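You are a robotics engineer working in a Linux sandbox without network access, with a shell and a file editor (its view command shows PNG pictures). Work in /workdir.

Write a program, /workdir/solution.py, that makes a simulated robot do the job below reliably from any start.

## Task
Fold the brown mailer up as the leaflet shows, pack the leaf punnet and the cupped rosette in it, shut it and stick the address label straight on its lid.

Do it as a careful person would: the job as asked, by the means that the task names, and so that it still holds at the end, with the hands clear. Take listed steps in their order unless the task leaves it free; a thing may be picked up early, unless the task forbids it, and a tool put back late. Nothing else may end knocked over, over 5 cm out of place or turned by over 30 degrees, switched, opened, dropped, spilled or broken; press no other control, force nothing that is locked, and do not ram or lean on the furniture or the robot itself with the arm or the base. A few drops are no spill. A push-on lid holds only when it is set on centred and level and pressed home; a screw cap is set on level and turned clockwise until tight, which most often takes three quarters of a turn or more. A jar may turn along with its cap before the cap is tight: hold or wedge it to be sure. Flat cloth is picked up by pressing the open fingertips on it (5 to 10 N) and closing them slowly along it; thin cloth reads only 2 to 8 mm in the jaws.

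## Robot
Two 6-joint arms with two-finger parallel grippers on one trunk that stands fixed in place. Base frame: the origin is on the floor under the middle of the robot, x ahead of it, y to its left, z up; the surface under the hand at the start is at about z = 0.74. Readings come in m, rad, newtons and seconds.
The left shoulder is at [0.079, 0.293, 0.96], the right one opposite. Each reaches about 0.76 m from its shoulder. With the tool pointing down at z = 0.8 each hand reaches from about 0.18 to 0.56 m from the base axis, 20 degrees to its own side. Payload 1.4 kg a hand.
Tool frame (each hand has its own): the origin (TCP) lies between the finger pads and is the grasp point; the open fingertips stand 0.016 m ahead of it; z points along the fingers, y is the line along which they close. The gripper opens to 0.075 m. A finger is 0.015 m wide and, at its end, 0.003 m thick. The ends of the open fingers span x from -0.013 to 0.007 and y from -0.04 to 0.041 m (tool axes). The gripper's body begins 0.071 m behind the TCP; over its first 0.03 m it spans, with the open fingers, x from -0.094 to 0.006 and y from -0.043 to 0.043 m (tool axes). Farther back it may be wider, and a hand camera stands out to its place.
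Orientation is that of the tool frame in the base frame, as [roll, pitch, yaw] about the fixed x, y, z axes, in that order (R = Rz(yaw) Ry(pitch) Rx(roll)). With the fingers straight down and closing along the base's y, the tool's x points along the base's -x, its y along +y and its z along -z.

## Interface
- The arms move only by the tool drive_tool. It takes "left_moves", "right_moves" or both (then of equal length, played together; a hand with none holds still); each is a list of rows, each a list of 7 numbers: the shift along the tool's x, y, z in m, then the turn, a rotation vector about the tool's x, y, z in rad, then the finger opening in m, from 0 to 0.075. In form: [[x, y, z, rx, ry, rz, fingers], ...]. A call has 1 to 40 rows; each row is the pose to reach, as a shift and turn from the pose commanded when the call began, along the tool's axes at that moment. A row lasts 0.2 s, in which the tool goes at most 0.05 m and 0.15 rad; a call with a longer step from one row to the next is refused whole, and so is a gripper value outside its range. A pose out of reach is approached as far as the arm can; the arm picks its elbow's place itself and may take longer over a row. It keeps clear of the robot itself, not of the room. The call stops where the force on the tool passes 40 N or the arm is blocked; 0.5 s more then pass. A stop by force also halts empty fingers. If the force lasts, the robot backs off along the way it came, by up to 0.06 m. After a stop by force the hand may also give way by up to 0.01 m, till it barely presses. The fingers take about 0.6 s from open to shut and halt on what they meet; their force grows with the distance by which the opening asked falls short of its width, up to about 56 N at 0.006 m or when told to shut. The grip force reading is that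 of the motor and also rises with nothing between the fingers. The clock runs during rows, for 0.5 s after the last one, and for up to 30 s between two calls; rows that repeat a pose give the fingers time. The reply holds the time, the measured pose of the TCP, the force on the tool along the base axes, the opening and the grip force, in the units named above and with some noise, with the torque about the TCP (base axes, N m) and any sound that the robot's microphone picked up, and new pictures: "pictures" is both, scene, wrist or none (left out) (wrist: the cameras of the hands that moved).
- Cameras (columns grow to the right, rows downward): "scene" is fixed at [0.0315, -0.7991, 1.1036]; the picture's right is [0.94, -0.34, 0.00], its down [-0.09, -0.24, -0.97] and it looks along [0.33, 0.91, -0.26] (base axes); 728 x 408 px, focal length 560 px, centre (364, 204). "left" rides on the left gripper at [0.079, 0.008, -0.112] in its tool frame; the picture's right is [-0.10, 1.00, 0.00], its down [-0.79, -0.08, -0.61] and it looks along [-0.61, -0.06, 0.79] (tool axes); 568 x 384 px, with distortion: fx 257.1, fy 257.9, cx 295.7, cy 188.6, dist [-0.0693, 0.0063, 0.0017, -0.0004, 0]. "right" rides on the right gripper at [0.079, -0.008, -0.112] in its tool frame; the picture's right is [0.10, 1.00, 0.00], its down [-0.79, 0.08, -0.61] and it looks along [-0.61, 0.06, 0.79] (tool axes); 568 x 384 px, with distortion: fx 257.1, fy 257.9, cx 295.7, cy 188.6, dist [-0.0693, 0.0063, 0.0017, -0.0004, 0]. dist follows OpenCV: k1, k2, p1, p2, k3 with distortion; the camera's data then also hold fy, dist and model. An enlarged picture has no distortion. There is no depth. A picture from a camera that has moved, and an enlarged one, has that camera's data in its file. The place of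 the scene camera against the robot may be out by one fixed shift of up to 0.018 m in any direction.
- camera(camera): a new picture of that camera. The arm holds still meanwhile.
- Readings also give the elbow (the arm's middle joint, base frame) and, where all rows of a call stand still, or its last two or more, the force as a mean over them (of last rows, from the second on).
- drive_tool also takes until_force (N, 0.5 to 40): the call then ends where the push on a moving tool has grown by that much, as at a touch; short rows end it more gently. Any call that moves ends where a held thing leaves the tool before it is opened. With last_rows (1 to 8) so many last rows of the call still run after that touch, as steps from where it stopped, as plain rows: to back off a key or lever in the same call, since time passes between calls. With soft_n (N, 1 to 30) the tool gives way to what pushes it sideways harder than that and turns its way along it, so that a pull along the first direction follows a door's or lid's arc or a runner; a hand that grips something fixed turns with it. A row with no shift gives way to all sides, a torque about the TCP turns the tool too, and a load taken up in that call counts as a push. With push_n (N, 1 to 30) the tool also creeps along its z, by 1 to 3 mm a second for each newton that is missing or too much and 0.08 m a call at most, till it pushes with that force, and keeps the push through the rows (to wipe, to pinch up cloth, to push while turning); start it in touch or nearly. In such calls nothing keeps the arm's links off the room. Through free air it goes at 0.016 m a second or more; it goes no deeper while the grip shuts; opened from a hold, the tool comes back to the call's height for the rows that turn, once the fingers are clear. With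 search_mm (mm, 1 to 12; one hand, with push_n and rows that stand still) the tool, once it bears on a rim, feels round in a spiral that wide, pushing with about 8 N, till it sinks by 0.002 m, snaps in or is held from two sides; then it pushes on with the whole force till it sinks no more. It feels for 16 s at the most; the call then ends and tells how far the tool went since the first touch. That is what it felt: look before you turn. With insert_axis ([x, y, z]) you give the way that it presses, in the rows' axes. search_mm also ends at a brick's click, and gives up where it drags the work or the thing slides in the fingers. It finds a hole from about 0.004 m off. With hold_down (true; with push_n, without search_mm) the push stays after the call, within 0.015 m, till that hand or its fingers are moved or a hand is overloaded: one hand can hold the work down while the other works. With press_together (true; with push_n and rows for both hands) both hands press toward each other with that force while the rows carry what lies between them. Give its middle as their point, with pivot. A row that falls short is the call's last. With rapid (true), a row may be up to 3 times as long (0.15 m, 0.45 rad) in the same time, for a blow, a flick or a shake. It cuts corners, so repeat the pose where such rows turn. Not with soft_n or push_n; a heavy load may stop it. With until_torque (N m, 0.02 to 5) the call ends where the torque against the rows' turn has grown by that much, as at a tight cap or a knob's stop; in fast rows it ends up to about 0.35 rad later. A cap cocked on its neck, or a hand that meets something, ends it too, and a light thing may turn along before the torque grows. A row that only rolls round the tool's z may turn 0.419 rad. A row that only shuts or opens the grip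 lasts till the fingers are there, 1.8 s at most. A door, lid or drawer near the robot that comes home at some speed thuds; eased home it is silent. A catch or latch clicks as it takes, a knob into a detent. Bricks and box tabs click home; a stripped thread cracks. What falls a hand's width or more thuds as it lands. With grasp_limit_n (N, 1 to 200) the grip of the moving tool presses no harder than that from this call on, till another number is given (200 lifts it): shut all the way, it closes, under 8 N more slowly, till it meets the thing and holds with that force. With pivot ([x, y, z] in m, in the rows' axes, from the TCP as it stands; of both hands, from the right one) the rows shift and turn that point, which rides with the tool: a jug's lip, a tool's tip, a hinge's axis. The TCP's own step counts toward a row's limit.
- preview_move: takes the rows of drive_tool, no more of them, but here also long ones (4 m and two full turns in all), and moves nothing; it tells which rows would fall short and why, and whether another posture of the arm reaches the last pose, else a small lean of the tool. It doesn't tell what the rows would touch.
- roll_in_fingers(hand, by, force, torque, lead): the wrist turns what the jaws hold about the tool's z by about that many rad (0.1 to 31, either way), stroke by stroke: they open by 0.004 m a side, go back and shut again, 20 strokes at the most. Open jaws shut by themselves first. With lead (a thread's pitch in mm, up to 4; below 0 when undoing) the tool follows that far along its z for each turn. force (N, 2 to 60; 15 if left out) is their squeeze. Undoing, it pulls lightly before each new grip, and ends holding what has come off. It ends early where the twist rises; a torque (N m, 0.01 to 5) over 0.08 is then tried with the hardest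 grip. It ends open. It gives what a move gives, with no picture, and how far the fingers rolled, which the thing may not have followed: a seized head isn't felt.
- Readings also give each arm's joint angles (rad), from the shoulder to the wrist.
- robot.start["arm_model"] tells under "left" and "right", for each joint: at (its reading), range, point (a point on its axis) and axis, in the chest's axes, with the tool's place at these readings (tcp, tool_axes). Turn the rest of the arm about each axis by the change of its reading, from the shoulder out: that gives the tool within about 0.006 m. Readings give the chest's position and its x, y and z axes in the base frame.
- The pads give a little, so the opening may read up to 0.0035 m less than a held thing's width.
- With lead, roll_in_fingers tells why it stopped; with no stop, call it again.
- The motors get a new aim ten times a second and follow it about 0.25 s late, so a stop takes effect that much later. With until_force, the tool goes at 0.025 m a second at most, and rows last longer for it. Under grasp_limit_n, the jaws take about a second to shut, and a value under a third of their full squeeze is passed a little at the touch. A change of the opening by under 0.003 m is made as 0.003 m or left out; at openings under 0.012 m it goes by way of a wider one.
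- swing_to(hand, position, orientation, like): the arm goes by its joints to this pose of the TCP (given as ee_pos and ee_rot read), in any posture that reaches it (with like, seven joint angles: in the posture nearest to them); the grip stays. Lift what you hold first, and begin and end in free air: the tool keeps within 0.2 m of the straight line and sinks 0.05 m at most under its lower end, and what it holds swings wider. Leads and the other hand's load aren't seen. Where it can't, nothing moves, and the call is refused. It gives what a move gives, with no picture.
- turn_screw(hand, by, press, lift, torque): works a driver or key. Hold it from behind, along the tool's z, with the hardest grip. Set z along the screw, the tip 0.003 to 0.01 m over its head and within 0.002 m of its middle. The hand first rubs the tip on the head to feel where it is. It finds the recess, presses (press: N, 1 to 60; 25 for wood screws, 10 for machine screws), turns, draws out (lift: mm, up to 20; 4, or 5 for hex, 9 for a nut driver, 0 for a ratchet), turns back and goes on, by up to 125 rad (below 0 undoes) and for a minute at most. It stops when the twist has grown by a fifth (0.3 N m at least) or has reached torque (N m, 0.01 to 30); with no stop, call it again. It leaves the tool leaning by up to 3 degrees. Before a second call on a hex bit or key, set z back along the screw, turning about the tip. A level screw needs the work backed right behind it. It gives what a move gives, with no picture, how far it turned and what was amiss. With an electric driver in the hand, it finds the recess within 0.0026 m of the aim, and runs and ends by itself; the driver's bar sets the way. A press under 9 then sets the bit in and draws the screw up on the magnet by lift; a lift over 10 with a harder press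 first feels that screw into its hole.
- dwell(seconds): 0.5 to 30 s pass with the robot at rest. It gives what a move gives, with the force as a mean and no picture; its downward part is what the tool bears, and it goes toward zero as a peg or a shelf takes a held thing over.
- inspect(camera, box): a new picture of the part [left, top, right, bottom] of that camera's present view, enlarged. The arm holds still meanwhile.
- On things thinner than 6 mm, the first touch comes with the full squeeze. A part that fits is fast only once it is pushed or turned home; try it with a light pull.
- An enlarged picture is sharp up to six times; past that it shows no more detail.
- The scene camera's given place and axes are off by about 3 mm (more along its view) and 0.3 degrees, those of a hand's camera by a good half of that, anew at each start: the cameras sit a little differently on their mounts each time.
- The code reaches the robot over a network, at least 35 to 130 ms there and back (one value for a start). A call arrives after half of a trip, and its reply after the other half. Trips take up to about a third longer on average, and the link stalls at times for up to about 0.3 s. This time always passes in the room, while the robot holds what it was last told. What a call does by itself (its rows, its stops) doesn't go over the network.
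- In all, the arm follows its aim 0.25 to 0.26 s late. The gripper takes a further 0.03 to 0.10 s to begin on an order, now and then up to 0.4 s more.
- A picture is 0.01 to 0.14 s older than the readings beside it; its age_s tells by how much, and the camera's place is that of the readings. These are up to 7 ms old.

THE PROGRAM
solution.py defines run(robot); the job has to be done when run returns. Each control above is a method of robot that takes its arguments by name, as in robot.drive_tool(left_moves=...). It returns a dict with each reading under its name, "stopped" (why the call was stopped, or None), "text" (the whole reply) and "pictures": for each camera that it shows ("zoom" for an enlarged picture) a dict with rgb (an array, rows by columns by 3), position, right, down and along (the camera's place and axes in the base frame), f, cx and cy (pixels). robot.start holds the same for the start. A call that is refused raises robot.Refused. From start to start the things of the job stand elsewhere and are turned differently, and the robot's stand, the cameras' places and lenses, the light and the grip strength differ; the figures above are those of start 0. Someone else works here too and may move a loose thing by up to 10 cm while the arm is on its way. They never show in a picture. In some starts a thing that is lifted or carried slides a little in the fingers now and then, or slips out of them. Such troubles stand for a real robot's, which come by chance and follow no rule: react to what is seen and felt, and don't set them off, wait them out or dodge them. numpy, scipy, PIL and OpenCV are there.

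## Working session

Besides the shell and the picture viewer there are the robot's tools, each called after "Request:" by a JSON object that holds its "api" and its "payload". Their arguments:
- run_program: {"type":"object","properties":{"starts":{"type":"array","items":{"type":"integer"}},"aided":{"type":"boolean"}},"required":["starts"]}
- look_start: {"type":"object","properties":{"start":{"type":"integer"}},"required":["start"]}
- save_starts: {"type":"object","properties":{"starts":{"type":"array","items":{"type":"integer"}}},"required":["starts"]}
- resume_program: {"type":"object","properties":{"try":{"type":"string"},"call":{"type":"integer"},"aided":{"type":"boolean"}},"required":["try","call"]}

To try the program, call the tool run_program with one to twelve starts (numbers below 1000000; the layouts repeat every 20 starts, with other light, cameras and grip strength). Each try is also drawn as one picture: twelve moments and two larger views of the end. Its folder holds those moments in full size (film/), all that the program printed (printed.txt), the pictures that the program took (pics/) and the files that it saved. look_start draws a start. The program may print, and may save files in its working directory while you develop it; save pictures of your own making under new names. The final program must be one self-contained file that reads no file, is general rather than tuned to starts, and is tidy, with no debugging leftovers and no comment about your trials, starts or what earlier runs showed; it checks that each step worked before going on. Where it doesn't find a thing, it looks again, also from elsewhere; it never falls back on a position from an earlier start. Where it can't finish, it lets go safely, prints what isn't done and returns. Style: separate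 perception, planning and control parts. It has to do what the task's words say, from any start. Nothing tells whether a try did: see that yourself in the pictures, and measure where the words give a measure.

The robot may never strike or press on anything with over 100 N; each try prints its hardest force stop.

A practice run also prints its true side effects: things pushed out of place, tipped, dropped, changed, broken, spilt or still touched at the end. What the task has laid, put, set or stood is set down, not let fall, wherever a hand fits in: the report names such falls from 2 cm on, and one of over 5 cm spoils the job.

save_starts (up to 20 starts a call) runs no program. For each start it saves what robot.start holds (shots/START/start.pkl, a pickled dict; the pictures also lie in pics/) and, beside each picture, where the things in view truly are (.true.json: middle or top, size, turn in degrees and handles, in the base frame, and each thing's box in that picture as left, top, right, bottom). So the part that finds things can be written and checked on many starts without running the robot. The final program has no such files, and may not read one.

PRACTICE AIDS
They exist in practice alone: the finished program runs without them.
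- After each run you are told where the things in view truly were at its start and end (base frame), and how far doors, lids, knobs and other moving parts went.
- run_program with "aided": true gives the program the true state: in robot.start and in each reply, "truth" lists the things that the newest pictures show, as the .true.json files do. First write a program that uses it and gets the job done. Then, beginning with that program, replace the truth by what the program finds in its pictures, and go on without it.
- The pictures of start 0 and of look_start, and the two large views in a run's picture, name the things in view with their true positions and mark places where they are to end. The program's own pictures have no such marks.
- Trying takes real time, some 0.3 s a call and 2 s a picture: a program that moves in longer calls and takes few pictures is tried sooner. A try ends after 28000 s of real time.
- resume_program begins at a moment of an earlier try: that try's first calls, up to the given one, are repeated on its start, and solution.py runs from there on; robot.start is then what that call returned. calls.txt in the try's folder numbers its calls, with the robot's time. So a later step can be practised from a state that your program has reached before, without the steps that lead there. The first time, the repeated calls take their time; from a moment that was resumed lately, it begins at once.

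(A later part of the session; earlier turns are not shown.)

```bash
cd /workdir; wc src/*.py dev/common.py dev/e11.py dev/e3.py; ls runs | tail -5
```

```text
  174   770  5401 src/a_geom.py
   65   392  3039 src/b_body.py
   70   400  3388 src/b_box.py
   81   513  3870 src/c_cam.py
  170  1145  8901 src/d_flat.py
   59   313  2616 src/e_plan.py
  200  1013  9094 src/f_ctl.py
  236  1082 16664 dev/common.py
   22    76  1760 dev/e11.py
   55   167  3867 dev/e3.py
 1132  5871 58600 total
024_start1
025_start1
026_start1
027_start1
028_start1
```

```bash
cd /workdir; cat src/a_geom.py src/b_body.py src/b_box.py src/c_cam.py
```

```text
import cv2
import numpy as np
from scipy.optimize import least_squares
from scipy.spatial.transform import Rotation

# ======================================================================
# Geometry and arm kinematics
# ======================================================================

X, Y, Z = np.eye(3)
MM = 0.001
DEG = np.pi / 180
HANDS = ("left", "right")


class Trouble(Exception):
    """A step cannot be done, or did not work."""


def unit(v):
    v = np.asarray(v, float)
    return v / np.linalg.norm(v)


def rot_x(a):
    c, s = np.cos(a), np.sin(a)
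    return np.array([[1, 0, 0], [0, c, -s], [0, s, c]])


def rot_y(a):
    c, s = np.cos(a), np.sin(a)
    return np.array([[c, 0, s], [0, 1, 0], [-s, 0, c]])


def rot_z(a):
    c, s = np.cos(a), np.sin(a)
    return np.array([[c, -s, 0], [s, c, 0], [0, 0, 1]])


def from_rotvec(v):
    return cv2.Rodrigues(np.array(v, float))[0]


def to_rotvec(R):
    return Rotation.from_matrix(R).as_rotvec()


def pose(R, p):
    T = np.eye(4)
    T[:3, :3] = R
    T[:3, 3] = p
    return T


def shift(p):
    return pose(np.eye(3), p)


def twist(x):
    """The pose made of the shift x[:3] and the rotation vector x[3:6]."""
    return pose(from_rotvec(x[3:6]), x[:3])


def untwist(T):
    return np.r_[T[:3, 3], to_rotvec(T[:3, :3])]


def inv(T):
    return pose(T[:3, :3].T, -T[:3, :3].T @ T[:3, 3])


def apply(T, points):
    return np.asarray(points, float) @ T[:3, :3].T + T[:3, 3]


def axes(z, x_hint):
    """The orientation with the given z axis whose x axis is nearest to the hint."""
    z = unit(z)
    x = unit(x_hint - z * np.dot(x_hint, z))
    return np.column_stack([x, np.cross(z, x), z])


def heading(a):
    return np.array([np.cos(a), np.sin(a), 0.0])


def wrap(a):
    return (a + np.pi) % (2 * np.pi) - np.pi


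DOWN = np.diag([-1.0, 1.0, -1.0])
SHOULDER = {"left": np.array([0.06, 0.3, 0.96]), "right": np.array([0.06, -0.3, 0.96])}
SHOULDER_OFFSET, UPPER_ARM, WRIST_LINK = 0.02, 0.264, 0.074
FOREARM, FOREARM_BEND = np.hypot(0.245, 0.06), np.arctan2(0.06, 0.245)
WRIST_TO_TCP = np.array([0.044, 0.0, 0.1663])
JOINT_LOW = np.array([-2.58, -1.535, FOREARM_BEND + 0.2, -1.535, 0.035, -2.059])
JOINT_HIGH = np.array([2.58, 2.059, 3.054, 1.535, 3.106, 2.059])
TIP = np.array([-0.001, 0.0, 0.016])


def chain(hand, q):
    """Points on the six joint axes, the axes, and the pose of the TCP."""
    turret = rot_z(q[0])
    shoulder = SHOULDER[hand] + turret[:, 0] * SHOULDER_OFFSET
    elbow = shoulder + turret @ rot_y(q[1])[:, 2] * UPPER_ARM
    wrist = elbow + turret @ rot_y(q[1] + q[2] - FOREARM_BEND)[:, 2] * FOREARM
    pitched = turret @ rot_y(q[1] + q[2] + q[3] - np.pi)
    centre = wrist - pitched[:, 2] * WRIST_LINK
    yawed = pitched @ rot_x(np.pi / 2 - q[4])
    R = yawed @ rot_z(-q[5]) @ DOWN
    points = np.array([SHOULDER[hand], shoulder, elbow, wrist, centre, centre])
    directions = np.array([Z, turret[:, 1], turret[:, 1], turret[:, 1], -pitched[:, 0], -yawed[:, 2]])
    return points, directions, pose(R, centre + R @ WRIST_TO_TCP)


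def forward(hand, q):
    return chain(hand, q)[2]


def jacobian(hand, q, point=TIP):
    points, directions, T = chain(hand, q)
    return np.vstack([np.cross(directions, apply(T, point) - points).T, directions.T])


def inverse(hand, T):
    """Joint angles for a pose of the TCP, or None where the arm is too short."""
    R = T[:3, :3]
    centre = T[:3, 3] - R @ WRIST_TO_TCP - SHOULDER[hand]
    turret = np.arctan2(centre[1], centre[0])
    local = rot_z(-turret) @ R
    yaw = -np.arcsin(np.clip(local[1, 2], -1, 1))
    pitch = np.arctan2(-local[0, 2], -local[2, 2])
    out = np.hypot(centre[0], centre[1]) - SHOULDER_OFFSET + WRIST_LINK * np.sin(pitch)
    up = centre[2] + WRIST_LINK * np.cos(pitch)
    c = (out * out + up * up - UPPER_ARM ** 2 - FOREARM ** 2) / (2 * UPPER_ARM * FOREARM)
    if abs(c) > 1:
        return None
    bend = np.arccos(c)
    q2 = np.arctan2(out, up) - np.arctan2(FOREARM * np.sin(bend), UPPER_ARM + FOREARM * c)
    q3 = bend + FOREARM_BEND
    rest = (rot_y(pitch) @ rot_x(-yaw)).T @ local @ DOWN
    return np.array([turret, q2, q3, pitch + np.pi - q2 - q3, yaw + np.pi / 2, -np.arctan2(rest[1, 0], rest[0, 0])])


def joint_margin(q):
    return -1.0 if q is None else min((q - JOINT_LOW).min(), (JOINT_HIGH - q).min())


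def gravity_torque(hand, q):
    """A rough figure for the torque that the arm's own weight puts on each joint."""
    p, directions, T = chain(hand, q)
    masses = ((1.5, (p[1] + p[2]) / 2, 2), (1.0, (p[2] + p[3]) / 2, 3), (0.8, p[4], 4),
              (0.75, p[4] + 0.07 * T[:3, 2], 6))
    torque = np.zeros(6)
    for mass, centre, count in masses:
        arm = centre - p[:count]
        torque[:count] += 9.81 * mass * (directions[:count, 1] * arm[:, 0] - directions[:count, 0] * arm[:, 1])
    return torque


def read_pose(reply, hand):
    return pose(Rotation.from_euler("xyz", reply[hand + "_ee_rot"]).as_matrix(), reply[hand + "_ee_pos"])


def tip_pose(R, p, point=TIP):
    """The pose of the TCP that puts a point of the tool at p."""
    return pose(R, np.asarray(p, float) - R @ point)


def blend(A, B, t, point=TIP):
    """A pose between A and B, such that the given point of the tool goes straight."""
    R = A[:3, :3] @ from_rotvec(t * to_rotvec(A[:3, :3].T @ B[:3, :3]))
    return tip_pose(R, (1 - t) * apply(A, point) + t * apply(B, point), point)



# ======================================================================
# The robot's shape, as balls
# ======================================================================

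def ball_row(a, b, count):
    """Evenly spaced balls (x, y, z, radius) from a to b, given in mm."""
    return np.linspace(a, b, count) * MM


FINGER_BALLS = np.vstack([
    ball_row((-1, 1.5, 12, 4.5), (-3, 5, -17, 7.5), 5), ball_row((-5, 7, -28, 9.5), (-8, 12, -58, 13), 3),
    ball_row((-10, 2, 4, 4.5), (-33, 5, -21, 6), 5), ball_row((-19, 5, -18, 8), (-30, 11, -56, 13), 3),
    ball_row((-40, 6, -32, 8), (-58, 9, -50, 10), 3), ball_row((-52, 12, -60, 12), (-88, 11, -61, 10), 3)])
PALM_BALLS = np.vstack([
    *(ball_row((-82, y, -80, 14), (-6, y, -80, 14), 5) for y in (-30, 0, 30)),
    ball_row((-44, 0, -105, 33), (-44, 0, -166, 35), 3), ball_row((-82, 0, -98, 16), (-82, 0, -98, 16), 1)])
CAMERA_BALLS = {hand: np.vstack([ball_row((0, 0, -118, 9), (62, 6 * side, -120, 8), 5),
                                 ball_row((82, 8 * side, -120, 17), (82, 8 * side, -120, 17), 1)])
                for hand, side in (("left", 1), ("right", -1))}
WRIST_BALLS = np.vstack([ball_row((72, 0, 0, 40), (62, 0, 35, 40), 2), ball_row((0, 0, 74, 46), (30, 0, 60, 40), 2)])


def hand_balls(hand, opening):
    """The gripper in its tool frame."""
    finger = FINGER_BALLS + [0, opening / 2, 0, 0]
    return np.vstack([finger, finger * [1, -1, 1, 1], PALM_BALLS, CAMERA_BALLS[hand]])


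def moved_balls(T, balls):
    return np.c_[apply(T, balls[:, :3]), balls[:, 3]]


def arm_balls(hand, q, opening):
    """Gripper, wrist, forearm and upper arm in the base frame."""
    points, directions, T = chain(hand, q)
    wrist = pose(np.column_stack([-directions[4], directions[3], np.cross(-directions[4], directions[3])]), points[4])
    knuckle = points[2] + 0.06 * rot_z(q[0]) @ rot_y(q[1] + q[2] - np.pi / 2)[:, 2]
    return np.vstack([moved_balls(T, hand_balls(hand, opening)), moved_balls(wrist, WRIST_BALLS),
                      np.linspace([*knuckle, 0.042], [*points[3], 0.038], 6),
                      np.linspace([*points[1], 0.05], [*points[2], 0.05], 5)])


def gap_between(a, b):
    """The least distance between two sets of balls."""
    return (np.linalg.norm(a[:, None, :3] - b[None, :, :3], axis=2) - a[:, 3:] - b[:, 3]).min()


class Blocks:
    """Obstacles as named boxes, each with a pose and half sizes."""

    def __init__(self, boxes):
        self.names = list(boxes)
        self.inverse = np.array([inv(T) for T, _ in boxes.values()])
        self.half = np.array([half for _, half in boxes.values()], float)

    def gaps(self, balls):
        """The least distance of the balls from each box."""
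        local = balls[:, :3] @ self.inverse[:, :3, :3].transpose(0, 2, 1) + self.inverse[:, None, :3, 3]
        beyond = np.abs(local) - self.half[:, None]
        return (np.linalg.norm(np.maximum(beyond, 0), axis=2) + np.minimum(beyond.max(2), 0) - balls[:, 3]).min(1)


PLINTH = (shift([0.0, 0.0, 0.82]), (0.172, 0.55, 0.045))


# ======================================================================
# The mailer: panels on creases. Its frame has u to the right, v toward the lid and w up.
# ======================================================================

class Panel:
    """A panel of the blank: its outline when flat, and the crease on which it folds up (given in mm)."""

    def __init__(self, parent, crease, outward, outline):
        self.parent = parent
        self.outward = np.array([*outward, 0.0])
        self.axis = np.cross(self.outward, Z)
        self.crease = self.outward * crease * MM
        self.outline = np.c_[np.array(outline) * MM, np.zeros(len(outline))]

    def fold(self, angle):
        R = from_rotvec(self.axis * angle)
        return pose(R, self.crease - R @ self.crease)


def mirrored(half):
    return [*half, *((-u, v) for u, v in half[::-1])]


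PANELS = {
    "base": Panel(None, 0, (0, 1), mirrored([(83.3, -49), (83.3, 49)])),
    "front": Panel("base", 49, (0, -1), mirrored([(80, -49), (80, -112.9), (11.5, -112.9), (8, -104)])),
    "back": Panel("base", 49, (0, 1), mirrored([(80, 49), (80, 112.9), (72.3, 112.9), (72.3, 111.6)])),
    "lid": Panel("back", 111.6, (0, 1), mirrored([(72.2, 111.6), (72.2, 206.4)])),
    "tuck": Panel("lid", 206.4, (0, 1), mirrored([(67.6, 206.4), (67.6, 245), (66.2, 251), (61.4, 258.6),
                                                  (54, 263.7), (48, 265)]))}
SIDE = {"left": -1, "right": 1}
for side_name, side_sign in SIDE.items():
    for part, holder, place, corners in (
            ("outer", "base", 83.3, [(83.3, -50.6), (147.6, -50.6), (147.6, 50.6), (83.3, 50.6)]),
            ("top", side_name + " outer", 146.3, [(146.3, -46.5), (153.1, -46.5), (153.1, 46.5), (146.3, 46.5)]),
            ("inner", side_name + " top", 153.1, [(153.1, -46.5), (214.6, -43.7), (214.6, 43.7), (153.1, 46.5)]),
            ("front ear", "front", 80, [(80, -53.3), (80, -110.2), (100.3, -109.3), (125.1, -94.6), (125.1, -56.9),
                                        (121.3, -53.3)]),
            ("back ear", "back", 80, [(80, 53.3), (121.3, 53.3), (125.1, 56.9), (125.1, 94.6), (100.3, 109.3),
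                                      (80, 110.2)]),
            ("wing", "lid", 72.2, [(72.2, 116.4), (81, 117.1), (90.6, 120.7), (106, 131.8), (126.3, 155.8),
                                   (126.3, 182.1), (72.2, 201.4)])):
        PANELS[f"{side_name} {part}"] = Panel(holder, place, (side_sign, 0), [(side_sign * u, v) for u, v in corners])


class Mailer:
    """Where the mailer is, and how far each crease is folded."""

    def __init__(self, T, angles=None):
        self.pose = T
        self.angles = {name: 0.0 for name in PANELS} | (angles or {})

    def folded(self, angles):
        return Mailer(self.pose, self.angles | angles)

    def poses(self):
        """For each panel, what takes its points from the flat blank to the base frame."""
        poses = {None: self.pose}
        for name, panel in PANELS.items():
            poses[name] = poses[panel.parent] @ panel.fold(self.angles[name])
        return poses

    def boxes(self):
        poses, boxes = self.poses(), {}
        for name, panel in PANELS.items():
            low, high = panel.outline.min(0), panel.outline.max(0)
            boxes[name] = (poses[name] @ shift((low + high) / 2), (high - low) / 2 + Z * CARD / 2)
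        return boxes

# ======================================================================
# Perception: cameras
# ======================================================================

class Picture:
    """A picture with its lens and the pose of its camera in the base frame."""

    def __init__(self, data):
        self.rgb = np.asarray(data["rgb"])
        self.height, self.width = self.rgb.shape[:2]
        self.focal = np.array([data["f"], data.get("fy", data["f"])], float)
        self.centre = np.array([data["cx"], data["cy"]], float) - PIXEL_ORIGIN
        self.dist = None if data.get("dist") is None else np.asarray(data["dist"], float)
        U, _, V = np.linalg.svd(np.array([data["right"], data["down"], data["along"]], float).T)
        self.pose = pose(U @ V, data["position"])
        self.hand = None
        self.free = np.ones((self.height, self.width), np.float32)

    def pixels(self, points):
        """Where points given in the camera's frame appear."""
        depth = np.maximum(points[..., 2], 1e-3)
        x, y = points[..., 0] / depth, points[..., 1] / depth
        if self.dist is not None:
            k1, k2, p1, p2, k3 = self.dist
            r2 = np.minimum(x * x + y * y, 4.0)
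            gain = 1 + r2 * (k1 + r2 * (k2 + r2 * k3))
            x, y = (x * gain + 2 * p1 * x * y + p2 * (r2 + 2 * x * x),
                    y * gain + p1 * (r2 + 2 * y * y) + 2 * p2 * x * y)
        return self.centre + self.focal * np.stack([x, y], -1)

    def project(self, points):
        return self.pixels(apply(inv(self.pose), points))

    def rays(self, pixels):
        """Directions of sight in the base frame."""
        seen = (np.asarray(pixels, float) - self.centre) / self.focal
        x, y = seen[..., 0], seen[..., 1]
        if self.dist is not None:
            k1, k2, p1, p2, k3 = self.dist
            for _ in range(8):
                r2 = x * x + y * y
                gain = 1 + r2 * (k1 + r2 * (k2 + r2 * k3))
                x, y = ((seen[..., 0] - 2 * p1 * x * y - p2 * (r2 + 2 * x * x)) / gain,
                        (seen[..., 1] - p1 * (r2 + 2 * y * y) - 2 * p2 * x * y) / gain)
        return np.stack([x, y, np.ones_like(x)], -1) @ self.pose[:3, :3].T

    def on_level(self, pixels, z):
        rays = self.rays(pixels)
        return self.pose[:3, 3] + rays * ((z - self.pose[2, 3]) / rays[..., 2:3])

    def sees(self, points):
        """Which points, given in the camera's frame, fall on a free part of the picture."""
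        ahead = (points[..., 2] > 0.02) & (np.hypot(points[..., 0], points[..., 1]) < 1.7 * points[..., 2])
        return ahead & (sample(self.free, self.pixels(points), 0.0) > 0.99)

    def brightness(self, blur):
        return np.log(cv2.GaussianBlur(self.rgb.astype(np.float32).sum(2), (0, 0), blur) + 30)

    def level_view(self, image, z, corner, size, cell):
        """An image of this camera redrawn on a level plane (rows along x), and where it is valid."""
        i, j = np.meshgrid(np.arange(size[0]), np.arange(size[1]), indexing="ij")
        points = apply(inv(self.pose), np.stack([corner[0] + i * cell, corner[1] + j * cell, np.full(i.shape, z)], -1))
        return sample(image, self.pixels(points)), self.sees(points)


PIXEL_ORIGIN = 0.0


def sample(image, pixels, outside=None):
    """Values of an image at fractional pixels."""
    shape = pixels.shape[:-1]
    flat = np.clip(pixels.reshape(-1, 2), -1e4, 1e4).astype(np.float32)
    count = len(flat)
    if count == 0:
        return np.zeros(shape + image.shape[2:], image.dtype)
    flat = np.resize(flat, (-(-count // 512), 512, 2))
    border = cv2.BORDER_REPLICATE if outside is None else cv2.BORDER_CONSTANT
    values = cv2.remap(image, flat, None, cv2.INTER_LINEAR, borderMode=border, borderValue=outside or 0)
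    return values.reshape((-1,) + image.shape[2:])[:count].reshape(shape + image.shape[2:])
```

```bash
cd /workdir; cat src/e_plan.py src/f_ctl.py
```

```text
# ======================================================================
# Planning: free ways for the arms
# ======================================================================

class Room:
    """What one arm has to keep clear of."""

    def __init__(self, hand, boxes, other_arm, opening):
        self.hand, self.other_arm, self.opening = hand, other_arm, opening
        self.blocks = Blocks(boxes)

    def gaps(self, q):
        balls = arm_balls(self.hand, q, self.opening)
        return np.append(self.blocks.gaps(balls), gap_between(balls, self.other_arm) - 0.01)

    def way(self, start, goal, room=0.015):
        """Joint angles from start to goal with free straight stretches between them."""
        near = [(q, np.minimum(self.gaps(q) - 0.002, room)) for q in (start, goal)]

        def free(q):
            need = np.minimum(*(least + 0.06 * np.abs(q - end).max() for end, least in near))
            return (self.gaps(q) >= np.minimum(need, room)).all()

        def joined(a, b):
            count = int(np.abs(b - a).max() / 0.035) + 1
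            return all(free(a + (b - a) * k / count) for k in sorted(range(1, count + 1), key=lambda k: -(k & -k)))

        if joined(start, goal):
            return [goal]
        random = np.random.default_rng(0)
        trees = [[(start, None)], [(goal, None)]]
        for attempt in range(4000):
            grown, other = trees[attempt % 2], trees[1 - attempt % 2]
            aim = start + (goal - start) * random.uniform() + random.normal(size=6) * (0.25 + attempt / 3000)
            aim = np.clip(aim, JOINT_LOW + 0.1, JOINT_HIGH - 0.1)
            parent = min(grown, key=lambda node: np.linalg.norm(node[0] - aim))
            q = parent[0] + (aim - parent[0]) * min(1, 0.4 / np.linalg.norm(aim - parent[0]))
            if joined(parent[0], q):
                grown.append((q, parent))
                meeting = min(other, key=lambda node: np.linalg.norm(node[0] - q))
                if joined(q, meeting[0]):
                    halves = [lineage(grown[-1]), lineage(meeting)][::1 - 2 * (attempt % 2)]
                    return straightened(halves[0][::-1] + halves[1], joined)
        raise Trouble(f"the {self.hand} arm finds no free way")


def lineage(node):
    return [] if node is None else [node[0]] + lineage(node[1])


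def straightened(way, joined):
    """The way without its start and without the corners that can be cut."""
    kept, at = [], 0
    while at < len(way) - 1:
        at = next(k for k in range(len(way) - 1, at, -1) if k == at + 1 or joined(way[at], way[k]))
        kept.append(way[at])
    return kept

# ======================================================================
# Control
# ======================================================================

OPEN = 0.075
STIFFNESS = np.array([80.0, 80.0, 80.0, 10.0, 10.0, 10.0])


class Arm:
    """What is known of one arm, and the commands that make up for its friction."""

    def __init__(self, hand, reply):
        self.hand = hand
        self.calibration = Calibration(hand)
        self.friction = np.array([0.36, 1.4, 1.0, 0.8, 0.7, 0.75]) * DEG
        self.commanded = read_pose(reply, hand)
        self.joints = inverse(hand, self.commanded)
        self.aim = self.joints.copy()
        self.sense = np.zeros(6)
        self.bias = np.zeros(6)
        self.push = np.zeros(3)
        self.opening = self.width = reply[hand + "_grip_width"]
        self.goal = self.tool()

    def tool(self):
        """The true pose of the TCP."""
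        return self.calibration.tool(self.joints, self.sense, self.load(self.joints, self.push))

    def load(self, q, push):
        """The torque that bends each joint."""
        return gravity_torque(self.hand, q) - push @ jacobian(self.hand, q)[:3]

    def tip(self):
        return apply(self.tool(), TIP)

    def lag(self):
        """How far the fingertips have stayed from where they were sent."""
        return self.tip() - apply(self.goal, TIP)

    def reading_for(self, T):
        q = inverse(self.hand, T)
        return None if q is None else q - self.calibration.error(q, self.sense)

    def margin(self, T):
        return joint_margin(self.reading_for(T))

    def command_for(self, T, push):
        """The pose to command next so that the TCP truly goes to T and the fingertips push with that force."""
        q0 = inverse(self.hand, T)
        if q0 is None:
            raise Trouble(f"the {self.hand} arm cannot reach that far")
        aim = q0 - self.calibration.error(q0, 0)
        self.sense = np.clip(self.sense + (aim - self.aim) / 0.0015, -1, 1)
        self.aim, self.goal, self.push = aim, T, np.asarray(push, float)
        q = aim + self.sense * (self.friction + self.calibration.values[6:12]) + self.bias
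        q += self.push @ jacobian(self.hand, q0)[:3] * (1 / STIFFNESS + self.calibration.sag)
        if joint_margin(q) < -0.1:
            raise Trouble(f"the {self.hand} arm's joints do not allow that pose")
        return forward(self.hand, np.clip(q, JOINT_LOW + 0.004, JOINT_HIGH - 0.004))

    def shortfall(self):
        """By how much each joint's reading falls short of its aim."""
        return self.aim + self.sense * self.calibration.values[6:12] - self.joints

    def trim(self, gain=1.0, limit=np.inf):
        """Lean the commands on by what the joints fell short."""
        short = self.shortfall()
        short[np.abs(short) < 0.0012] = 0
        back = (short * self.sense < 0) | (np.abs(self.sense) < 1)
        self.sense = np.where(back & (short != 0), np.sign(short), self.sense)
        self.bias = np.clip(self.bias + gain * np.where(back, 0, short), -limit, limit)

    def start_afresh(self):
        """Take the measured pose as the commanded one, as the robot does after a stop."""
        self.commanded, self.aim = forward(self.hand, self.joints), self.joints.copy()
        self.sense, self.bias, self.push = np.zeros(6), np.zeros(6), np.zeros(3)
        self.goal = self.tool()

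    def update(self, reply):
        self.joints = inverse(self.hand, read_pose(reply, self.hand))
        self.width = reply[self.hand + "_grip_width"]
        self.force = np.array(reply[self.hand + "_contact_force"])


class Rig:
    """Moves the hands along true poses and takes pictures with true camera poses."""

    def __init__(self, robot):
        self.robot = robot
        self.arms = {h: Arm(h, robot.start) for h in HANDS}
        self.reply = robot.start
        self.heard = []

    def __getitem__(self, hand):
        return self.arms[hand]

    def play(self, tracks, openings=None, pushes=None, **options):
        """Run one true pose a row for each hand in `tracks`; shorter tracks wait at their end."""
        count = max(len(track) for track in tracks.values())
        commands = {}
        for hand, track in tracks.items():
            arm = self.arms[hand]
            widths = (openings or {}).get(hand, arm.opening)
            widths = list(np.atleast_1d(widths))
            forces = list(np.atleast_2d((pushes or {}).get(hand, arm.push)))
            rows = zip(*((list(items) + [items[-1]] * count)[:count] for items in (track, forces, widths)))
            commands[hand] = [(arm.command_for(T, F), float(np.clip(w, 0, OPEN))) for T, F, w in rows]
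        commands = self._within_row_limits(commands)
        count = len(next(iter(commands.values())))
        for first in range(0, count, 40):
            moves = {}
            for hand, rows in commands.items():
                arm, rows = self.arms[hand], rows[first:first + 40]
                back = inv(arm.commanded)
                moves[hand + "_moves"] = [[*map(float, untwist(back @ T)), w] for T, w in rows]
                arm.commanded, arm.opening = rows[-1]
            self._take(self.robot.drive_tool(**moves, **options))
            if self.reply["stopped"] or "short" in self.reply["text"]:
                for hand in commands:
                    if self.reply["stopped"] or hand + " hand out of reach" in self.reply["text"]:
                        self.arms[hand].start_afresh()
                return False
        return True

    def _within_row_limits(self, commands):
        last = {h: self.arms[h].commanded for h in commands}
        split = {h: [] for h in commands}
        for rows in zip(*commands.values()):
            steps = [untwist(inv(last[h]) @ T) for h, (T, _) in zip(commands, rows)]
            parts = int(max(max(np.linalg.norm(s[:3]) / 0.047, np.linalg.norm(s[3:]) / 0.14) for s in steps)) + 1
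            for h, (T, width) in zip(commands, rows):
                split[h] += [(blend(last[h], T, k / parts, np.zeros(3)), width) for k in range(1, parts + 1)]
                last[h] = T
        return split

    def _take(self, reply):
        self.reply = reply
        for arm in self.arms.values():
            arm.update(reply)

    def line(self, hand, poses, speed):
        """Rows that take the fingertips straight through the given poses, at `speed` in m/s."""
        rows, last = [], self.arms[hand].goal
        for T in poses:
            way = np.linalg.norm(apply(T, TIP) - apply(last, TIP))
            turn = np.linalg.norm(to_rotvec(last[:3, :3].T @ T[:3, :3]))
            count = int(max(way / (0.2 * speed), turn / min(0.11, 1.2 * speed))) + 1
            rows += [blend(last, T, k / count) for k in range(1, count + 1)]
            last = T
        return rows

    def swing(self, hand, poses):
        """Rows that go through the given poses evenly in the joints."""
        rows, last = [], inverse(hand, self.arms[hand].goal)
        for T in poses:
            q = inverse(hand, T)
            if q is None:
                raise Trouble(f"the {hand} arm cannot reach that far")
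            count = int(np.abs(q - last).max() / 0.08) + 1
            rows += [forward(hand, last + (q - last) * k / count) for k in range(1, count + 1)]
            last = q
        return rows

    def eased(self, hand, rows):
        """The same rows with a gentle end."""
        before = rows[-2] if len(rows) > 1 else self.arms[hand].goal
        return rows[:-1] + [blend(before, rows[-1], t) for t in (0.6, 0.9, 1.0, 1.0)]

    def move(self, hand, *poses, speed=0.08, opening=None, **options):
        rows = self.eased(hand, self.line(hand, poses, speed))
        return self.play({hand: rows}, None if opening is None else {hand: opening}, **options)

    def settle(self, hand, tolerance=0.0008, tries=4, limit=0.03):
        """Trim the commands till the fingertips are where they were sent."""
        arm = self.arms[hand]
        for _ in range(tries):
            if np.linalg.norm(arm.lag()) < tolerance:
                return True
            arm.trim(limit=limit)
            self.play({hand: [arm.goal] * 2})
        return np.linalg.norm(arm.lag()) < tolerance

    def grip(self, hand, opening, rows=4, **options):
        return self.play({hand: [self.arms[hand].goal] * rows}, {hand: opening}, **options)

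    def look(self, camera, box=None):
        """A new picture, enlarged if a box is given, with the true pose of its camera."""
        if box is None:
            picture = Picture(self.robot.camera(camera=camera)["pictures"][camera])
        else:
            picture = Picture(self.robot.inspect(camera=camera, box=[int(b) for b in box])["pictures"]["zoom"])
        if camera in HANDS:
            arm = self.arms[camera]
            picture.hand, picture.joints, picture.sense = camera, arm.joints.copy(), arm.sense.copy()
            picture.mount = inv(forward(camera, arm.joints)) @ picture.pose
            picture.pose = arm.tool() @ arm.calibration.mount_error @ picture.mount
        mask_hands(picture, self.arms)
        return picture
```

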